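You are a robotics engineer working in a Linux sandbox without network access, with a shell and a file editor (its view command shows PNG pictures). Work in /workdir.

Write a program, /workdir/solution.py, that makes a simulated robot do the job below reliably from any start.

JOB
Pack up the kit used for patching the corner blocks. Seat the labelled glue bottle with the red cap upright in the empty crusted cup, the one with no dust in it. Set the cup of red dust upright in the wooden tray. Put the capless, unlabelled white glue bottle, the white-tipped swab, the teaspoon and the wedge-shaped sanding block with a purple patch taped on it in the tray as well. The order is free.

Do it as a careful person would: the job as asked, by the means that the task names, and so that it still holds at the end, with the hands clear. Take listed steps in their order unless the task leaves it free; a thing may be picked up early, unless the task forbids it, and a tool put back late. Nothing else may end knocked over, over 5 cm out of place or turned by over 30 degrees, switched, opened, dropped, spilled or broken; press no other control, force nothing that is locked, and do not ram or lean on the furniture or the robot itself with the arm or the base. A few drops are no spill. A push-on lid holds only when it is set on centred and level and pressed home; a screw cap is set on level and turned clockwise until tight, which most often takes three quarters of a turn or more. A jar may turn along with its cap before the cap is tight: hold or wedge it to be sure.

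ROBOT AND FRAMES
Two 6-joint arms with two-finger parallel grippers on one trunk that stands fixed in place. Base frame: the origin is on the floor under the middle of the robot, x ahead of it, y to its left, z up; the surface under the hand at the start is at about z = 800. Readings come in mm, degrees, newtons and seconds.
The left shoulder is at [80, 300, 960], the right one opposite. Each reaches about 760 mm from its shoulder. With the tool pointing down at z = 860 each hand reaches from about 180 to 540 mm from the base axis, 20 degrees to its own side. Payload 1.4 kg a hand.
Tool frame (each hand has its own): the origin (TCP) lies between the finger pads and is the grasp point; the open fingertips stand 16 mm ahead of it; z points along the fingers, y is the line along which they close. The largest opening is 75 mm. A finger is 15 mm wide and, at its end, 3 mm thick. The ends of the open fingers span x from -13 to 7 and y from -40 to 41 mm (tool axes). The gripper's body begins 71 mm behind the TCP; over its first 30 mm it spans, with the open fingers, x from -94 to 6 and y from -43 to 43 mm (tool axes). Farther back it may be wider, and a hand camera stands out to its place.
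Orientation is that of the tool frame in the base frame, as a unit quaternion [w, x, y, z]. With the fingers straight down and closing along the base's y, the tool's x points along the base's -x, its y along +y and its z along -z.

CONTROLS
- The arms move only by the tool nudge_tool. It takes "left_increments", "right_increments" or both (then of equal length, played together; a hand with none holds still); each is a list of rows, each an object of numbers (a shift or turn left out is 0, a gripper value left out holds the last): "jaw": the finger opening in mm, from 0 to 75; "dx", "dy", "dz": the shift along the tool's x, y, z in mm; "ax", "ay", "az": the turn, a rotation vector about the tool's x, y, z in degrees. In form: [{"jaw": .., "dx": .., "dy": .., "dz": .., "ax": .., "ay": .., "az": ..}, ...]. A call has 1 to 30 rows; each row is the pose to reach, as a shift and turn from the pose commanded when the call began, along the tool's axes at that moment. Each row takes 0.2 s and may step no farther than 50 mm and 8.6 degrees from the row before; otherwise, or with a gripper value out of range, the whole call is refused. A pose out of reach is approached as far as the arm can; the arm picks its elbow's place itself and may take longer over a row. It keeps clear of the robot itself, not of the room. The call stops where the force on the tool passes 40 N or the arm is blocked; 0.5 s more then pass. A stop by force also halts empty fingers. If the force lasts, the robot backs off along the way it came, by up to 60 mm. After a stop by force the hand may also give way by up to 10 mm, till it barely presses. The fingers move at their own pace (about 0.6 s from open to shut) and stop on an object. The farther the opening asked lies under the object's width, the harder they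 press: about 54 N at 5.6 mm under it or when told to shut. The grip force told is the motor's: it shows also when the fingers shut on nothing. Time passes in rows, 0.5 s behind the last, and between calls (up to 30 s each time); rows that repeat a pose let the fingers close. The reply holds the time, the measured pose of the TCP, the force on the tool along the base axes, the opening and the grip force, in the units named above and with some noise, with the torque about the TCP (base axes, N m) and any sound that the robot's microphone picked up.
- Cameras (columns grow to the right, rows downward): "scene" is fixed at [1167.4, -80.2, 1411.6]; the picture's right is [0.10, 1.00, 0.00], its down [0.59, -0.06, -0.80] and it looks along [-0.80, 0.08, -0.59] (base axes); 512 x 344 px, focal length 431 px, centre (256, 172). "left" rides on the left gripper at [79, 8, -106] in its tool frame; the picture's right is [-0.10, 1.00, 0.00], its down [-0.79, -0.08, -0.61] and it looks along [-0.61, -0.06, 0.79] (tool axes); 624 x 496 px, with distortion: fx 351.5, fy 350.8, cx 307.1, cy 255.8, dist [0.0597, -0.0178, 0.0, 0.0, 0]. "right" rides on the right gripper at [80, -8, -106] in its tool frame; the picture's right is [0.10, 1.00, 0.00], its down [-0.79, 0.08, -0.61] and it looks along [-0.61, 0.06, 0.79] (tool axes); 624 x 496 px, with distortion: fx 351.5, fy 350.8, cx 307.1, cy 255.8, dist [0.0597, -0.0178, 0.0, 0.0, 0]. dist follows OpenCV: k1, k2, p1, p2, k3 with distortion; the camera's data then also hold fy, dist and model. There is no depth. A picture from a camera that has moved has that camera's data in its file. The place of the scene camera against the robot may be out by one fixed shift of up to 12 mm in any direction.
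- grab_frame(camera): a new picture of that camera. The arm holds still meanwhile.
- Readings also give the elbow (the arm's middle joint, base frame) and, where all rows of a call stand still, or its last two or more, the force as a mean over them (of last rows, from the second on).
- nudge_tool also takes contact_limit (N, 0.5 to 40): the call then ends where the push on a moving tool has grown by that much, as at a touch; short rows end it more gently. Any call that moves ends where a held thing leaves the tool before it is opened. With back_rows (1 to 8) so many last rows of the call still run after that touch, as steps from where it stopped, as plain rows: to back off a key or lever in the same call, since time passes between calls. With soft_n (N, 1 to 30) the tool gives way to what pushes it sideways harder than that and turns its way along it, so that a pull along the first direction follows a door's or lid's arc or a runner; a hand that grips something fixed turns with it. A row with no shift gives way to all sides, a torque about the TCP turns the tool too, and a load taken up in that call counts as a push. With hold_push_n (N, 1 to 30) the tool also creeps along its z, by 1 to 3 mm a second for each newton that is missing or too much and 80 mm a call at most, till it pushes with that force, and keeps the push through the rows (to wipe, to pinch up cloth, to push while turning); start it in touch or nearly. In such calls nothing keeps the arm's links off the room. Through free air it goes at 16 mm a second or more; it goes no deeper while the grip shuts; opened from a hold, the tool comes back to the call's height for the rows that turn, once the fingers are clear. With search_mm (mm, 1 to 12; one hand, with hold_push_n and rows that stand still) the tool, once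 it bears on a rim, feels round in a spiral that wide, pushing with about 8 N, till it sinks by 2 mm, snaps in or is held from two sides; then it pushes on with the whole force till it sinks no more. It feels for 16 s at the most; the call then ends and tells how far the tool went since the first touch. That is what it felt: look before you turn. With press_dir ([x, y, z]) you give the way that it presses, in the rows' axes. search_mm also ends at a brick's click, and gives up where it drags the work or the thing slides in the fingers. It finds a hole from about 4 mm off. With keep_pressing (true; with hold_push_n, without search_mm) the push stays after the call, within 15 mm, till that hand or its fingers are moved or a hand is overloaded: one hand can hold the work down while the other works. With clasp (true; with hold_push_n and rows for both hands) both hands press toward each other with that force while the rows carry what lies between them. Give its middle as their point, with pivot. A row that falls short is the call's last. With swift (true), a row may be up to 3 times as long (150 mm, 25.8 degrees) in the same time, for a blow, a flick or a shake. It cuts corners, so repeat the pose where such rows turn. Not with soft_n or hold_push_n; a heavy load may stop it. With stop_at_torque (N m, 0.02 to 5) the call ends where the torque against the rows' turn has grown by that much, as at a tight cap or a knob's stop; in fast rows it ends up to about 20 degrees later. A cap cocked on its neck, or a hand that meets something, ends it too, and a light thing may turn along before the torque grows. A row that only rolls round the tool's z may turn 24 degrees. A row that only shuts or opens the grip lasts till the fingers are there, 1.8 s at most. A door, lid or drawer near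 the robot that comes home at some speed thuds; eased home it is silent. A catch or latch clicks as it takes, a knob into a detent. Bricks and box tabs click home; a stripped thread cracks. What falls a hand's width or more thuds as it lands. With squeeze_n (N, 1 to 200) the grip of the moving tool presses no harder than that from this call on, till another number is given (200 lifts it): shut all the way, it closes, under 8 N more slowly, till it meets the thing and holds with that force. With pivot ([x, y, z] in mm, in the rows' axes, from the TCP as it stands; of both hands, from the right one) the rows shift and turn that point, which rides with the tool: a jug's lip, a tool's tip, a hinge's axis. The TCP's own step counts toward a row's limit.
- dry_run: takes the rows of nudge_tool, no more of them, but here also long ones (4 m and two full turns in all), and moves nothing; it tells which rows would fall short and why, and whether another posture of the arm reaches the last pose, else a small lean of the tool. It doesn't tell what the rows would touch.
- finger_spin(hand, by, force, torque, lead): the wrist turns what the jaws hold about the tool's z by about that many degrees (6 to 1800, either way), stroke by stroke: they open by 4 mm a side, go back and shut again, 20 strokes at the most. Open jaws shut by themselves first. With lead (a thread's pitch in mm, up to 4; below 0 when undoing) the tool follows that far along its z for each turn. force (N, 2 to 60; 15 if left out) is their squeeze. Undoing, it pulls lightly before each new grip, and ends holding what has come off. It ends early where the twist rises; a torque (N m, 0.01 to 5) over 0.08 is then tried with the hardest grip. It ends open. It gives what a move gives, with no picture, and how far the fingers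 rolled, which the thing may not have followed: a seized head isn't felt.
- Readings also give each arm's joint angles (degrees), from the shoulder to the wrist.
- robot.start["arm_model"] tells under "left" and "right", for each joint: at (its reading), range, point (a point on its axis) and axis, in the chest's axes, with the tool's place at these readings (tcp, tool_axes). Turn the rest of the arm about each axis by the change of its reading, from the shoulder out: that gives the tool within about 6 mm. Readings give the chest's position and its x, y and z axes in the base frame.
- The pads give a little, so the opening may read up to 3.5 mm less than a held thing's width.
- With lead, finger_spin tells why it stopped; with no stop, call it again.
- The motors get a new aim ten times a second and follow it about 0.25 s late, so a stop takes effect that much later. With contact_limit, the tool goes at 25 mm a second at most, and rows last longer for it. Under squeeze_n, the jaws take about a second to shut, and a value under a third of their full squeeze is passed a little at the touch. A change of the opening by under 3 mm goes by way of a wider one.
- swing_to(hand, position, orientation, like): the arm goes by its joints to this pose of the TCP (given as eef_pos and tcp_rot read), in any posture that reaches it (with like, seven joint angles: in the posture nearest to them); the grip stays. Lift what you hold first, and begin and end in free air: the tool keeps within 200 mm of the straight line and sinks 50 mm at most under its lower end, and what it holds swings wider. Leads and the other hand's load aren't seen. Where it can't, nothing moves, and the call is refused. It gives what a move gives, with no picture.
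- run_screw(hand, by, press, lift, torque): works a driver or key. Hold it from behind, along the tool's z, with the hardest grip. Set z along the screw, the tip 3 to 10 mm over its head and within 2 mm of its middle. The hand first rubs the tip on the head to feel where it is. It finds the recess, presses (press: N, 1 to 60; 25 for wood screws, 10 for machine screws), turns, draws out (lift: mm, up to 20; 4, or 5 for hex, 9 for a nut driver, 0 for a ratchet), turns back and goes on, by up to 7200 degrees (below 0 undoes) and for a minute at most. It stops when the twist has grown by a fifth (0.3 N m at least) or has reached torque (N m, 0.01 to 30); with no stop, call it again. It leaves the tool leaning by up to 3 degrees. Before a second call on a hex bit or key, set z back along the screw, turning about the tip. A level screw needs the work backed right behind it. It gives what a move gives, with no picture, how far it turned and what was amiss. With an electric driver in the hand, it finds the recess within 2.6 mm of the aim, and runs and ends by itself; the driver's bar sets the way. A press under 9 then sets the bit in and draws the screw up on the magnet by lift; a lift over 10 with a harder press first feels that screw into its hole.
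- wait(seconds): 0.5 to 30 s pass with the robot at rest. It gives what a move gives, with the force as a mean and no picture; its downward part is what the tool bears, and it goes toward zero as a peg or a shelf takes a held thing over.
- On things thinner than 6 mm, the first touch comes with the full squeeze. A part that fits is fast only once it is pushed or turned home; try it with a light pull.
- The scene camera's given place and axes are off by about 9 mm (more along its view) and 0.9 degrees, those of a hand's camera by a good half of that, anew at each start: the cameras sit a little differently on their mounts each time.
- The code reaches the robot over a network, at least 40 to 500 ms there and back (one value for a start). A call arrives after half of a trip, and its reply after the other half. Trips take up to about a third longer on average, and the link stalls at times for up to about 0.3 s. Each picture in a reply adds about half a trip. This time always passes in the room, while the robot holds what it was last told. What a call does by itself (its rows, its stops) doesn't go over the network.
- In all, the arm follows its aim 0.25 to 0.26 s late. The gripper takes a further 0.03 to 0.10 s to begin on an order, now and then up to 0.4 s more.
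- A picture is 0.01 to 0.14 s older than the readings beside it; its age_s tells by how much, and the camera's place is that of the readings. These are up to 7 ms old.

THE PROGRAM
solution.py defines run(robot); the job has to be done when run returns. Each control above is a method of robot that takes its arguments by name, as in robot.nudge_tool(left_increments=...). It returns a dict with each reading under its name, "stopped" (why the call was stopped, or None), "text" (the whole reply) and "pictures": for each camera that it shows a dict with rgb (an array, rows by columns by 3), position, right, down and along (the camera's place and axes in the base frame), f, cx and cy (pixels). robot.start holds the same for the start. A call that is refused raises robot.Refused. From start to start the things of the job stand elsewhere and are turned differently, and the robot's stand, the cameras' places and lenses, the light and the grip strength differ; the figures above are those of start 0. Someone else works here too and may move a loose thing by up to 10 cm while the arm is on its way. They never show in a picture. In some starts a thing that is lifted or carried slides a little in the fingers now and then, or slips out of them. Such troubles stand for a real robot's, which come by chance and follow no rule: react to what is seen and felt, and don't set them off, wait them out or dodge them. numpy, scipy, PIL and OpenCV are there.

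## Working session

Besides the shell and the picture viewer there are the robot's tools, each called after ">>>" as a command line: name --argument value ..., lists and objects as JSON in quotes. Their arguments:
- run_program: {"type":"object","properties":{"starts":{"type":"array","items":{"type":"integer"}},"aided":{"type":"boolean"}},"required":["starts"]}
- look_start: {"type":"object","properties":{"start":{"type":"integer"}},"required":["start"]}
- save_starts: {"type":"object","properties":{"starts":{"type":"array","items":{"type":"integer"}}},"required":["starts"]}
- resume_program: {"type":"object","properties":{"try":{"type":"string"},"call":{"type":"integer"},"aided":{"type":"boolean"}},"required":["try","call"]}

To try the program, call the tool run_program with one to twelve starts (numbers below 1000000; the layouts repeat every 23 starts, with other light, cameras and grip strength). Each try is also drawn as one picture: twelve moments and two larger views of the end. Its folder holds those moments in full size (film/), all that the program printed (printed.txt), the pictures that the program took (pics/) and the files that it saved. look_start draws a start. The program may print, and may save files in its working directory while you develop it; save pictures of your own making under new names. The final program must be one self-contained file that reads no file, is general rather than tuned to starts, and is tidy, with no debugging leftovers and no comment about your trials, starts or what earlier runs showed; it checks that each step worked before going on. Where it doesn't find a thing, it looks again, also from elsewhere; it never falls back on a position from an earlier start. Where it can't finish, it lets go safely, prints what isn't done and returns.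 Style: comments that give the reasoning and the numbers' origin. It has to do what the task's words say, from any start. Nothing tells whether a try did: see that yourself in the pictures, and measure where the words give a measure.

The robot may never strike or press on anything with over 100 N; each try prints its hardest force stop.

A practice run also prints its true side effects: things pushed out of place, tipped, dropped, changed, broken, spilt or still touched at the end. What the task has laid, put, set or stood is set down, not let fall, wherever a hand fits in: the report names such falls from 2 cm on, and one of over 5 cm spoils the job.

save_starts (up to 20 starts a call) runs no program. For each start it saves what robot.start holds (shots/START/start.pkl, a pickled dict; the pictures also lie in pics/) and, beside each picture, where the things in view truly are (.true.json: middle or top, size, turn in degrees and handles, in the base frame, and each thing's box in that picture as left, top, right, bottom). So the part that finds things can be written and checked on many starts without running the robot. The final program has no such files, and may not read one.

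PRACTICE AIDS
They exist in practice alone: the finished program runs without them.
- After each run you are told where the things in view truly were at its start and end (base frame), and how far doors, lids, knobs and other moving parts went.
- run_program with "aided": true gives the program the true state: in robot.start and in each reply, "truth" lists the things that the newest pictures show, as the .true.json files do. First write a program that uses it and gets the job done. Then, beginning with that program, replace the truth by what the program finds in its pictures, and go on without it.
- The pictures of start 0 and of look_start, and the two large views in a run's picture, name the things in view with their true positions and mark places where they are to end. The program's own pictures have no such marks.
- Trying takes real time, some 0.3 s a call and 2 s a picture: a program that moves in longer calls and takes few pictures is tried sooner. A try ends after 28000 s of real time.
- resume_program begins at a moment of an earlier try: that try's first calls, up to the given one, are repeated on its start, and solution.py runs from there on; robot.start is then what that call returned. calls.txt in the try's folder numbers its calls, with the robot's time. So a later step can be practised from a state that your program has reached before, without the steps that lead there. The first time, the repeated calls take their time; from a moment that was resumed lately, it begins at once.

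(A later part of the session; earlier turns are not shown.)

>>> run_program --starts '[87,72,73,74,75,76,77,78,79,80,81,82]'

```text
start 87: the program ran to its end; ended at 419 s after 144 calls; force stops 0; side effects: none; picture: runs/016_start87/film.png
truly, at the start (base frame, mm): labelled thin-glue bottle middle [605.0, -203.0, 852.0], turned 132.0 degrees; taped sanding block middle [663.0, 156.0, 818.0], turned -44.0 degrees; wooden tray top [520.0, -30.0, 808.0], turned -92.0 degrees; red dust cup middle [715.0, -16.0, 832.0], turned 132.0 degrees; bare thin-glue bottle middle [443.0, 193.0, 852.0], turned -163.0 degrees; teaspoon middle [452.0, -405.0, 807.0], turned 145.0 degrees; glue swab middle [483.0, -199.0, 804.0], turned 166.0 degrees; nozzle cap middle [605.0, -203.0, 895.0], turned 132.0 degrees; wooden tray middle [520.0, -30.0, 825.0], turned -90.0 degrees; bottle cup middle [690.0, -130.0, 831.0], turned -90.0 degrees
truly, at the end (base frame, mm): labelled thin-glue bottle middle [687.0, -131.0, 856.0], turned 137.0 degrees; bottle cup top [690.0, -132.0, 803.0], turned -90.0 degrees; taped sanding block middle [537.0, 8.0, 826.0], turned -73.0 degrees; wooden tray top [520.0, -30.0, 808.0], turned -92.0 degrees; red dust cup middle [552.0, -83.0, 840.0], turned 151.0 degrees; bare thin-glue bottle middle [569.0, 31.0, 860.0], turned -156.0 degrees; teaspoon middle [495.0, -18.0, 815.0], turned -87.0 degrees; glue swab middle [468.0, -32.0, 812.0], turned -84.0 degrees
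truly, parts that move: sander lever turns from 0 (shut) to 9 (open) degrees: -0 at the start, -0 to -0 on the way, -0 at the end; sander pad turns from 0 (shut) to 360 (open) degrees: 0 at the start, 0 to 0 on the way, 0 at the end

start 72: the program ran to its end; ended at 445 s after 149 calls; force stops 0; side effects: none; picture: runs/016_start72/film.png
truly, at the start (base frame, mm): labelled thin-glue bottle middle [626.0, -174.0, 852.0], turned 149.0 degrees; taped sanding block middle [551.0, 256.0, 818.0], turned -82.0 degrees; wooden tray top [470.0, 20.0, 808.0], turned -92.0 degrees; red dust cup middle [639.0, 121.0, 832.0], turned -87.0 degrees; bare thin-glue bottle middle [428.0, 317.0, 852.0], turned 179.0 degrees; teaspoon middle [534.0, -348.0, 807.0], turned -150.0 degrees; glue swab middle [426.0, -186.0, 803.0], turned 176.0 degrees; nozzle cap middle [626.0, -174.0, 895.0], turned 149.0 degrees; wooden tray middle [470.0, 20.0, 825.0], turned -90.0 degrees; bottle cup middle [640.0, -80.0, 831.0], turned -90.0 degrees; corner block middle [785.0, 137.0, 822.0], turned 75.0 degrees; corner block middle [817.0, 177.0, 826.0], turned 127.0 degrees
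truly, at the end (base frame, mm): labelled thin-glue bottle middle [637.0, -83.0, 856.0], turned 158.0 degrees; bottle cup top [640.0, -82.0, 803.0], turned -90.0 degrees; taped sanding block middle [487.0, 60.0, 826.0], turned -78.0 degrees; wooden tray top [470.0, 20.0, 808.0], turned -92.0 degrees; red dust cup middle [504.0, -30.0, 840.0], turned -129.0 degrees; bare thin-glue bottle middle [517.0, 81.0, 860.0], turned -169.0 degrees; teaspoon middle [446.0, 30.0, 815.0], turned -87.0 degrees; glue swab middle [418.0, 18.0, 812.0], turned -84.0 degrees
truly, parts that move: sander lever turns from 0 (shut) to 9 (open) degrees: -0 at the start, -0 to -0 on the way, -0 at the end; sander pad turns from 0 (shut) to 360 (open) degrees: 0 at the start, 0 to 0 on the way, 0 at the end
Setback: the sanding block is not where it was seen.

start 73: the program ran to its end; ended at 415 s after 148 calls; force stops 0; side effects: none; picture: runs/016_start73/film.png
truly, at the start (base frame, mm): labelled thin-glue bottle middle [554.0, -262.0, 852.0], turned 31.0 degrees; taped sanding block middle [530.0, 212.0, 818.0], turned 129.0 degrees; wooden tray top [470.0, -30.0, 808.0], turned -92.0 degrees; red dust cup middle [686.0, 22.0, 832.0], turned -170.0 degrees; bare thin-glue bottle middle [440.0, 275.0, 852.0], turned -15.0 degrees; teaspoon middle [547.0, -387.0, 807.0], turned 73.0 degrees; glue swab middle [425.0, -231.0, 803.0], turned -10.0 degrees; nozzle cap middle [554.0, -262.0, 895.0], turned 31.0 degrees; wooden tray middle [470.0, -30.0, 825.0], turned -90.0 degrees; bottle cup middle [640.0, -130.0, 831.0], turned -90.0 degrees; corner block middle [788.0, 206.0, 819.0], turned -142.0 degrees; corner block middle [812.0, 239.0, 819.0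], turned 171.0 degrees; corner block middle [785.0, 87.0, 822.0], turned 75.0 degrees; sander lever middle [827.0, -176.0, 909.0], turned to -0.0 degrees (shut 0.0, open 9.0)
truly, at the end (base frame, mm): labelled thin-glue bottle middle [635.0, -131.0, 856.0], turned 46.0 degrees; taped sanding block middle [489.0, 11.0, 826.0], turned 114.0 degrees; wooden tray top [470.0, -30.0, 808.0], turned -92.0 degrees; red dust cup middle [501.0, -80.0, 840.0], turned -138.0 degrees; bare thin-glue bottle middle [517.0, 32.0, 860.0], turned -13.0 degrees; teaspoon middle [443.0, -20.0, 815.0], turned 96.0 degrees; glue swab middle [418.0, -32.0, 812.0], turned 97.0 degrees
truly, parts that move: sander lever turns from 0 (shut) to 9 (open) degrees: -0 at the start, -0 to -0 on the way, -0 at the end; sander pad turns from 0 (shut) to 360 (open) degrees: 0 at the start, 0 to 0 on the way, 0 at the end

start 74: the program ran to its end; ended at 443 s after 150 calls; force stops 0; side effects: none; picture: runs/016_start74/film.png
truly, at the start (base frame, mm): labelled thin-glue bottle middle [507.0, -297.0, 852.0], turned 2.0 degrees; taped sanding block middle [457.0, 312.0, 818.0], turned 14.0 degrees; wooden tray top [420.0, 20.0, 808.0], turned -92.0 degrees; red dust cup middle [613.0, 122.0, 832.0], turned 41.0 degrees; bare thin-glue bottle middle [344.0, 253.0, 852.0], turned 40.0 degrees; teaspoon middle [387.0, -347.0, 807.0], turned 5.0 degrees; glue swab middle [389.0, -194.0, 804.0], turned -78.0 degrees; wooden tray middle [420.0, 20.0, 825.0], turned -90.0 degrees; nozzle cap middle [507.0, -297.0, 895.0], turned 2.0 degrees; corner block middle [738.0, 256.0, 819.0], turned -142.0 degrees; corner block middle [762.0, 289.0, 819.0], turned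 171.0 degrees; sander hose middle [698.0, -581.0, 821.0]; corner block middle [735.0, 137.0, 822.0], turned 75.0 degrees; corner block middle [767.0, 177.0, 826.0], turned 127.0 degrees; corner block middle [798.0, 255.0, 822.0], turned -102.0 degrees; bottle cup middle [590.0, -80.0, 831.0], turned -90.0 degrees
truly, at the end (base frame, mm): labelled thin-glue bottle middle [589.0, -81.0, 856.0], turned 22.0 degrees; bottle cup top [590.0, -82.0, 803.0], turned -90.0 degrees; taped sanding block middle [439.0, 54.0, 826.0], turned -73.0 degrees; wooden tray top [420.0, 20.0, 808.0], turned -92.0 degrees; red dust cup middle [458.0, -31.0, 840.0], turned 57.0 degrees; bare thin-glue bottle middle [470.0, 78.0, 860.0], turned 85.0 degrees; teaspoon middle [396.0, 32.0, 815.0], turned 98.0 degrees; glue swab middle [370.0, 19.0, 812.0], turned -83.0 degrees
truly, parts that move: sander lever turns from 0 (shut) to 9 (open) degrees: -0 at the start, -0 to -0 on the way, -0 at the end; sander pad turns from 0 (shut) to 360 (open) degrees: 0 at the start, 0 to 0 on the way, 0 at the end

start 75: the program ran to its end; ended at 442 s after 152 calls; force stops 0; side effects: none; picture: runs/016_start75/film.png
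truly, at the start (base frame, mm): labelled thin-glue bottle middle [629.0, -224.0, 852.0], turned 110.0 degrees; bottle cup top [640.0, -132.0, 803.0], turned -90.0 degrees; taped sanding block middle [468.0, 225.0, 818.0], turned 52.0 degrees; wooden tray top [470.0, -30.0, 808.0], turned -92.0 degrees; red dust cup middle [676.0, 134.0, 832.0], turned 9.0 degrees; bare thin-glue bottle middle [538.0, 153.0, 852.0], turned -5.0 degrees; teaspoon middle [404.0, -400.0, 807.0], turned -145.0 degrees; glue swab middle [428.0, -177.0, 804.0], turned -7.0 degrees; nozzle cap middle [629.0, -224.0, 895.0], turned 110.0 degrees; wooden tray middle [470.0, -30.0, 825.0], turned -90.0 degrees; bottle cup middle [640.0, -130.0, 831.0], turned -90.0 degrees; corner block middle [788.0, 206.0, 819.0], turned -142.0 degrees; corner block middle [812.0, 239.0, 819.0], turned 171.0 degrees; corner block middle [785.0, 87.0, 822.0], turned 75.0 degrees
truly, at the end (base frame, mm): labelled thin-glue bottle middle [637.0, -131.0, 856.0], turned 119.0 degrees; bottle cup top [640.0, -132.0, 803.0], turned -90.0 degrees; taped sanding block middle [495.0, 5.0, 826.0], turned -66.0 degrees; wooden tray top [470.0, -30.0, 808.0], turned -92.0 degrees; red dust cup middle [511.0, -86.0, 840.0], turned 39.0 degrees; bare thin-glue bottle middle [521.0, 33.0, 860.0], turned 89.0 degrees; teaspoon middle [452.0, -16.0, 815.0], turned -87.0 degrees; glue swab middle [421.0, -30.0, 812.0], turned 96.0 degrees
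truly, parts that move: sander lever turns from 0 (shut) to 9 (open) degrees: -0 at the start, -0 to -0 on the way, -0 at the end; sander pad turns from 0 (shut) to 360 (open) degrees: 0 at the start, 0 to 0 on the way, 0 at the end
Setback: the teaspoon is not where it was seen.

start 76: the program ran to its end; ended at 391 s after 141 calls; force stops 0; side effects: none; picture: runs/016_start76/film.png
truly, at the start (base frame, mm): labelled thin-glue bottle middle [601.0, -294.0, 852.0], turned 51.0 degrees; bottle cup top [640.0, -82.0, 803.0], turned -90.0 degrees; taped sanding block middle [613.0, 147.0, 818.0], turned 171.0 degrees; wooden tray top [470.0, 20.0, 808.0], turned -92.0 degrees; red dust cup middle [649.0, 47.0, 832.0], turned 36.0 degrees; bare thin-glue bottle middle [537.0, 240.0, 852.0], turned 156.0 degrees; teaspoon middle [399.0, -296.0, 807.0], turned -101.0 degrees; glue swab middle [517.0, -233.0, 804.0], turned -76.0 degrees; nozzle cap middle [601.0, -294.0, 895.0], turned 51.0 degrees; wooden tray middle [470.0, 20.0, 825.0], turned -90.0 degrees; bottle cup middle [640.0, -80.0, 831.0], turned -90.0 degrees; corner block middle [788.0, 256.0, 819.0], turned -142.0 degrees; corner block middle [785.0, 137.0, 822.0], turned 75.0 degrees
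truly, at the end (base frame, mm): labelled thin-glue bottle middle [641.0, -79.0, 856.0], turned 71.0 degrees; bottle cup top [640.0, -82.0, 803.0], turned -90.0 degrees; taped sanding block middle [484.0, 59.0, 826.0], turned 110.0 degrees; wooden tray top [470.0, 20.0, 808.0], turned -92.0 degrees; red dust cup middle [504.0, -32.0, 840.0], turned 49.0 degrees; bare thin-glue bottle middle [515.0, 79.0, 860.0], turned 163.0 degrees; teaspoon middle [445.0, 33.0, 815.0], turned -87.0 degrees; glue swab middle [417.0, 19.0, 812.0], turned 96.0 degrees
truly, parts that move: sander lever turns from 0 (shut) to 9 (open) degrees: -0 at the start, -0 to -0 on the way, -0 at the end; sander pad turns from 0 (shut) to 360 (open) degrees: 0 at the start, 0 to 0 on the way, 0 at the end

start 77: the program ran to its end; ended at 420 s after 151 calls; force stops 0; side effects: none; picture: runs/016_start77/film.png
truly, at the start (base frame, mm): labelled thin-glue bottle middle [589.0, -163.0, 852.0], turned -146.0 degrees; bottle cup top [640.0, -82.0, 803.0], turned -90.0 degrees; taped sanding block middle [645.0, 271.0, 818.0], turned 101.0 degrees; wooden tray top [470.0, 20.0, 808.0], turned -92.0 degrees; red dust cup middle [674.0, 132.0, 832.0], turned -164.0 degrees; bare thin-glue bottle middle [440.0, 265.0, 852.0], turned -114.0 degrees; teaspoon middle [477.0, -373.0, 807.0], turned 19.0 degrees; glue swab middle [466.0, -207.0, 804.0], turned 161.0 degrees; nozzle cap middle [589.0, -163.0, 895.0], turned -146.0 degrees; wooden tray middle [470.0, 20.0, 825.0], turned -90.0 degrees; bottle cup middle [640.0, -80.0, 831.0], turned -90.0 degrees; corner block middle [788.0, 256.0, 819.0], turned -142.0 degrees; corner block middle [785.0, 137.0,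 822.0], turned 75.0 degrees; corner block middle [817.0, 177.0, 826.0], turned 127.0 degrees
truly, at the end (base frame, mm): labelled thin-glue bottle middle [636.0, -83.0, 856.0], turned -141.0 degrees; bottle cup top [640.0, -82.0, 803.0], turned -90.0 degrees; taped sanding block middle [489.0, 53.0, 826.0], turned 106.0 degrees; wooden tray top [470.0, 20.0, 808.0], turned -92.0 degrees; red dust cup middle [503.0, -35.0, 840.0], turned 132.0 degrees; bare thin-glue bottle middle [515.0, 80.0, 860.0], turned -115.0 degrees; teaspoon middle [445.0, 29.0, 815.0], turned 94.0 degrees; glue swab middle [417.0, 17.0, 812.0], turned -85.0 degrees
truly, parts that move: sander lever turns from 0 (shut) to 9 (open) degrees: -0 at the start, -0 to -0 on the way, -0 at the end; sander pad turns from 0 (shut) to 360 (open) degrees: 0 at the start, 0 to 0 on the way, 0 at the end
Setback: the teaspoon is not where it was seen.

start 78: the program ran to its end; ended at 385 s after 140 calls; force stops 0; side effects: none; picture: runs/016_start78/film.png
truly, at the start (base frame, mm): labelled thin-glue bottle middle [532.0, -307.0, 852.0], turned -15.0 degrees; bottle cup top [590.0, -82.0, 803.0], turned -90.0 degrees; taped sanding block middle [596.0, 300.0, 818.0], turned -165.0 degrees; wooden tray top [420.0, 20.0, 808.0], turned -92.0 degrees; red dust cup middle [613.0, 210.0, 832.0], turned 75.0 degrees; bare thin-glue bottle middle [411.0, 207.0, 852.0], turned -17.0 degrees; teaspoon middle [350.0, -278.0, 807.0], turned 51.0 degrees; glue swab middle [433.0, -292.0, 804.0], turned -82.0 degrees; wooden tray middle [420.0, 20.0, 825.0], turned -90.0 degrees; nozzle cap middle [532.0, -307.0, 895.0], turned -15.0 degrees; corner block middle [738.0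, 256.0, 819.0], turned -142.0 degrees; corner block middle [762.0, 289.0, 819.0], turned 171.0 degrees; corner block middle [735.0, 137.0, 822.0], turned 75.0 degrees; sander hose middle [698.0, -581.0, 821.0]; corner block middle [767.0, 177.0, 826.0], turned 127.0 degrees; corner block middle [798.0, 255.0, 822.0], turned -102.0 degrees
truly, at the end (base frame, mm): labelled thin-glue bottle middle [587.0, -82.0, 856.0], turned 8.0 degrees; bottle cup top [590.0, -82.0, 803.0], turned -90.0 degrees; taped sanding block middle [435.0, 57.0, 826.0], turned 115.0 degrees; wooden tray top [420.0, 20.0, 808.0], turned -92.0 degrees; red dust cup middle [455.0, -35.0, 840.0], turned 118.0 degrees; bare thin-glue bottle middle [466.0, 78.0, 860.0], turned 27.0 degrees; teaspoon middle [389.0, 28.0, 815.0], turned 98.0 degrees; glue swab middle [365.0, 17.0, 812.0], turned -84.0 degrees
truly, parts that move: sander lever turns from 0 (shut) to 9 (open) degrees: -0 at the start, -0 to -0 on the way, -0 at the end; sander pad turns from 0 (shut) to 360 (open) degrees: 0 at the start, 0 to 0 on the way, 0 at the end

start 79: the program ran to its end; ended at 400 s after 141 calls; force stops 0; side effects: none; picture: runs/016_start79/film.png
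truly, at the start (base frame, mm): labelled thin-glue bottle middle [539.0, -261.0, 852.0], turned -109.0 degrees; bottle cup top [590.0, -82.0, 803.0], turned -90.0 degrees; taped sanding block middle [489.0, 276.0, 818.0], turned -133.0 degrees; wooden tray top [420.0, 20.0, 808.0], turned -92.0 degrees; red dust cup middle [576.0, 53.0, 832.0], turned 13.0 degrees; bare thin-glue bottle middle [486.0, 181.0, 852.0], turned -30.0 degrees; teaspoon middle [381.0, -353.0, 807.0], turned 37.0 degrees; glue swab middle [369.0, -148.0, 803.0], turned 26.0 degrees; nozzle cap middle [539.0, -261.0, 895.0], turned -109.0 degrees; wooden tray middle [420.0, 20.0, 825.0], turned -90.0 degrees; bottle cup middle [590.0, -80.0, 831.0], turned -90.0 degrees; corner block middle [738.0, 256.0, 819.0], turned -142.0 degrees; corner block middle [735.0, 137.0, 822.0], turned 75.0 degrees; corner block middle [767.0, 177.0, 826.0], turned 127.0 degrees; corner block middle [798.0, 255.0, 822.0], turned -102.0 degrees; sander hose middle [698.0, -581.0, 821.0]
truly, at the end (base frame, mm): labelled thin-glue bottle middle [587.0, -84.0, 856.0], turned -94.0 degrees; bottle cup top [590.0, -82.0, 803.0], turned -90.0 degrees; taped sanding block middle [439.0, 54.0, 826.0], turned 109.0 degrees; wooden tray top [420.0, 20.0, 808.0], turned -92.0 degrees; red dust cup middle [453.0, -36.0, 840.0], turned -46.0 degrees; bare thin-glue bottle middle [467.0, 81.0, 860.0], turned 54.0 degrees; teaspoon middle [391.0, 29.0, 815.0], turned 91.0 degrees; glue swab middle [364.0, 18.0, 812.0], turned 97.0 degrees
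truly, parts that move: sander lever turns from 0 (shut) to 9 (open) degrees: -0 at the start, -0 to -0 on the way, -0 at the end; sander pad turns from 0 (shut) to 360 (open) degrees: 0 at the start, 0 to 0 on the way, 0 at the end

start 80: the program ran to its end; ended at 468 s after 170 calls; force stops 0; side effects: none; picture: runs/016_start80/film.png
truly, at the start (base frame, mm): labelled thin-glue bottle middle [570.0, -232.0, 852.0], turned 156.0 degrees; bottle cup top [640.0, -82.0, 803.0], turned -90.0 degrees; taped sanding block middle [608.0, 277.0, 818.0], turned -131.0 degrees; wooden tray top [470.0, 20.0, 808.0], turned -92.0 degrees; red dust cup middle [670.0, 51.0, 832.0], turned 139.0 degrees; bare thin-glue bottle middle [469.0, 255.0, 852.0], turned -29.0 degrees; teaspoon middle [443.0, -159.0, 807.0], turned -135.0 degrees; glue swab middle [423.0, -272.0, 803.0], turned -178.0 degrees; nozzle cap middle [570.0, -232.0, 895.0], turned 156.0 degrees; wooden tray middle [470.0, 20.0, 825.0], turned -90.0 degrees; bottle cup middle [640.0, -80.0, 831.0], turned -90.0 degrees; corner block middle [785.0, 137.0, 822.0], turned 75.0 degrees; corner block middle [817.0, 177.0, 826.0], turned 127.0 degrees
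truly, at the end (base frame, mm): labelled thin-glue bottle middle [642.0, -79.0, 856.0], turned 173.0 degrees; bottle cup top [640.0, -82.0, 803.0], turned -90.0 degrees; taped sanding block middle [482.0, 56.0, 826.0], turned 92.0 degrees; wooden tray top [470.0, 20.0, 808.0], turned -92.0 degrees; red dust cup middle [503.0, -40.0, 840.0], turned 108.0 degrees; bare thin-glue bottle middle [520.0, 70.0, 860.0], turned -2.0 degrees; teaspoon middle [444.0, 33.0, 815.0], turned -84.0 degrees; glue swab middle [421.0, 19.0, 812.0], turned -84.0 degrees
truly, parts that move: sander lever turns from 0 (shut) to 9 (open) degrees: -0 at the start, -0 to -0 on the way, -0 at the end; sander pad turns from 0 (shut) to 360 (open) degrees: 0 at the start, 0 to 0 on the way, 0 at the end
Setback: the right arm was stopped: stopped in row 6 (right hand): the held thing left the tool; the commanded pose is now the measured one.
Setback: the labelled bottle slid down in the fingers.

start 81: the program ran to its end; ended at 429 s after 146 calls; force stops 0; side effects: none; picture: runs/016_start81/film.png
truly, at the start (base frame, mm): labelled thin-glue bottle middle [558.0, -127.0, 852.0], turned -40.0 degrees; bottle cup top [640.0, -32.0, 803.0], turned -90.0 degrees; taped sanding block middle [565.0, 288.0, 818.0], turned -139.0 degrees; wooden tray top [470.0, 70.0, 808.0], turned -92.0 degrees; red dust cup middle [694.0, 209.0, 832.0], turned -101.0 degrees; bare thin-glue bottle middle [405.0, 364.0, 852.0], turned -153.0 degrees; teaspoon middle [402.0, -303.0, 807.0], turned 108.0 degrees; glue swab middle [550.0, -229.0, 804.0], turned 43.0 degrees; nozzle cap middle [558.0, -127.0, 895.0], turned -40.0 degrees; wooden tray middle [470.0, 70.0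, 825.0], turned -90.0 degrees; bottle cup middle [640.0, -30.0, 831.0], turned -90.0 degrees; corner block middle [788.0, 306.0, 819.0], turned -142.0 degrees; corner block middle [785.0, 187.0, 822.0], turned 75.0 degrees; corner block middle [812.0, 339.0, 819.0], turned 171.0 degrees; sander hose middle [748.0, -531.0, 821.0]; corner block middle [817.0, 227.0, 826.0], turned 127.0 degrees
truly, at the end (base frame, mm): labelled thin-glue bottle middle [638.0, -30.0, 856.0], turned -27.0 degrees; bottle cup top [640.0, -32.0, 803.0], turned -90.0 degrees; taped sanding block middle [485.0, 109.0, 826.0], turned 102.0 degrees; wooden tray top [470.0, 70.0, 808.0], turned -92.0 degrees; red dust cup middle [505.0, 27.0, 840.0], turned -108.0 degrees; bare thin-glue bottle middle [516.0, 128.0, 860.0], turned -161.0 degrees; teaspoon middle [448.0, 81.0, 815.0], turned -88.0 degrees; glue swab middle [420.0, 70.0, 812.0], turned 96.0 degrees
truly, parts that move: sander lever turns from 0 (shut) to 9 (open) degrees: -0 at the start, -0 to -0 on the way, -0 at the end; sander pad turns from 0 (shut) to 360 (open) degrees: 0 at the start, 0 to 0 on the way, 0 at the end

start 82: the program ran to its end; ended at 468 s after 166 calls; force stops 0; side effects: none; picture: runs/016_start82/film.png
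truly, at the start (base frame, mm): labelled thin-glue bottle middle [689.0, -155.0, 852.0], turned 163.0 degrees; bottle cup top [690.0, -82.0, 803.0], turned -90.0 degrees; taped sanding block middle [555.0, 195.0, 818.0], turned 50.0 degrees; wooden tray top [520.0, 20.0, 808.0], turned -92.0 degrees; red dust cup middle [680.0, 97.0, 832.0], turned 78.0 degrees; bare thin-glue bottle middle [530.0, 286.0, 852.0], turned -98.0 degrees; teaspoon middle [492.0, -340.0, 807.0], turned 38.0 degrees; glue swab middle [487.0, -191.0, 804.0], turned -177.0 degrees; wooden tray middle [520.0, 20.0, 825.0], turned -90.0 degrees; nozzle cap middle [689.0, -155.0, 895.0], turned 163.0 degrees; bottle cup middle [690.0, -80.0, 831.0], turned -90.0 degrees
truly, at the end (base frame, mm): labelled thin-glue bottle middle [687.0, -81.0, 856.0], turned 173.0 degrees; bottle cup top [690.0, -82.0, 803.0], turned -90.0 degrees; taped sanding block middle [542.0, 61.0, 826.0], turned -66.0 degrees; wooden tray top [520.0, 20.0, 808.0], turned -92.0 degrees; red dust cup middle [556.0, -30.0, 840.0], turned 99.0 degrees; bare thin-glue bottle middle [575.0, 85.0, 860.0], turned -127.0 degrees; teaspoon middle [496.0, 28.0, 815.0], turned 95.0 degrees; glue swab middle [471.0, 19.0, 812.0], turned -84.0 degrees
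truly, parts that move: sander lever turns from 0 (shut) to 9 (open) degrees: -0 at the start, -0 to -0 on the way, -0 at the end; sander pad turns from 0 (shut) to 360 (open) degrees: 0 at the start, 0 to 0 on the way, 0 at the end
Setback: the teaspoon is not where it was seen.
Setback: the labelled bottle slid down in the fingers.
```

```bash
cd /workdir && ls runs/016_start80 runs/016_start80/film | head -40; python3 - <<'E'
import cv2,glob,numpy as np
tiles=[]
for s in [87,72,73,74,75,76,77,78,79,80,81,82]:
    f=sorted(glob.glob(f'runs/016_start{s}/pics/*_scene.png'))[-1]
    im=cv2.imread(f); c=cv2.resize(im[130:330,130:380],None,fx=1.5,fy=1.5,interpolation=cv2.INTER_CUBIC)
    cv2.putText(c,str(s),(5,20),0,0.7,(0,255,255),2); tiles.append(c)
cv2.imwrite('view/s.png',np.vstack([np.hstack(tiles[i:i+4]) for i in (0,4,8)]))
E
grep -n -i "left the tool\|thud" runs/016_start80/calls.txt | cut -c1-200
```

```text
runs/016_start80:
calls.txt
film
film.png
pics
printed.txt
solution.py

runs/016_start80/film:
00_0s.png
01_25s.png
02_48s.png
03_79s.png
04_119s.png
05_145s.png
06_185s.png
07_220s.png
08_279s.png
09_350s.png
10_415s.png
11_468s.png
```

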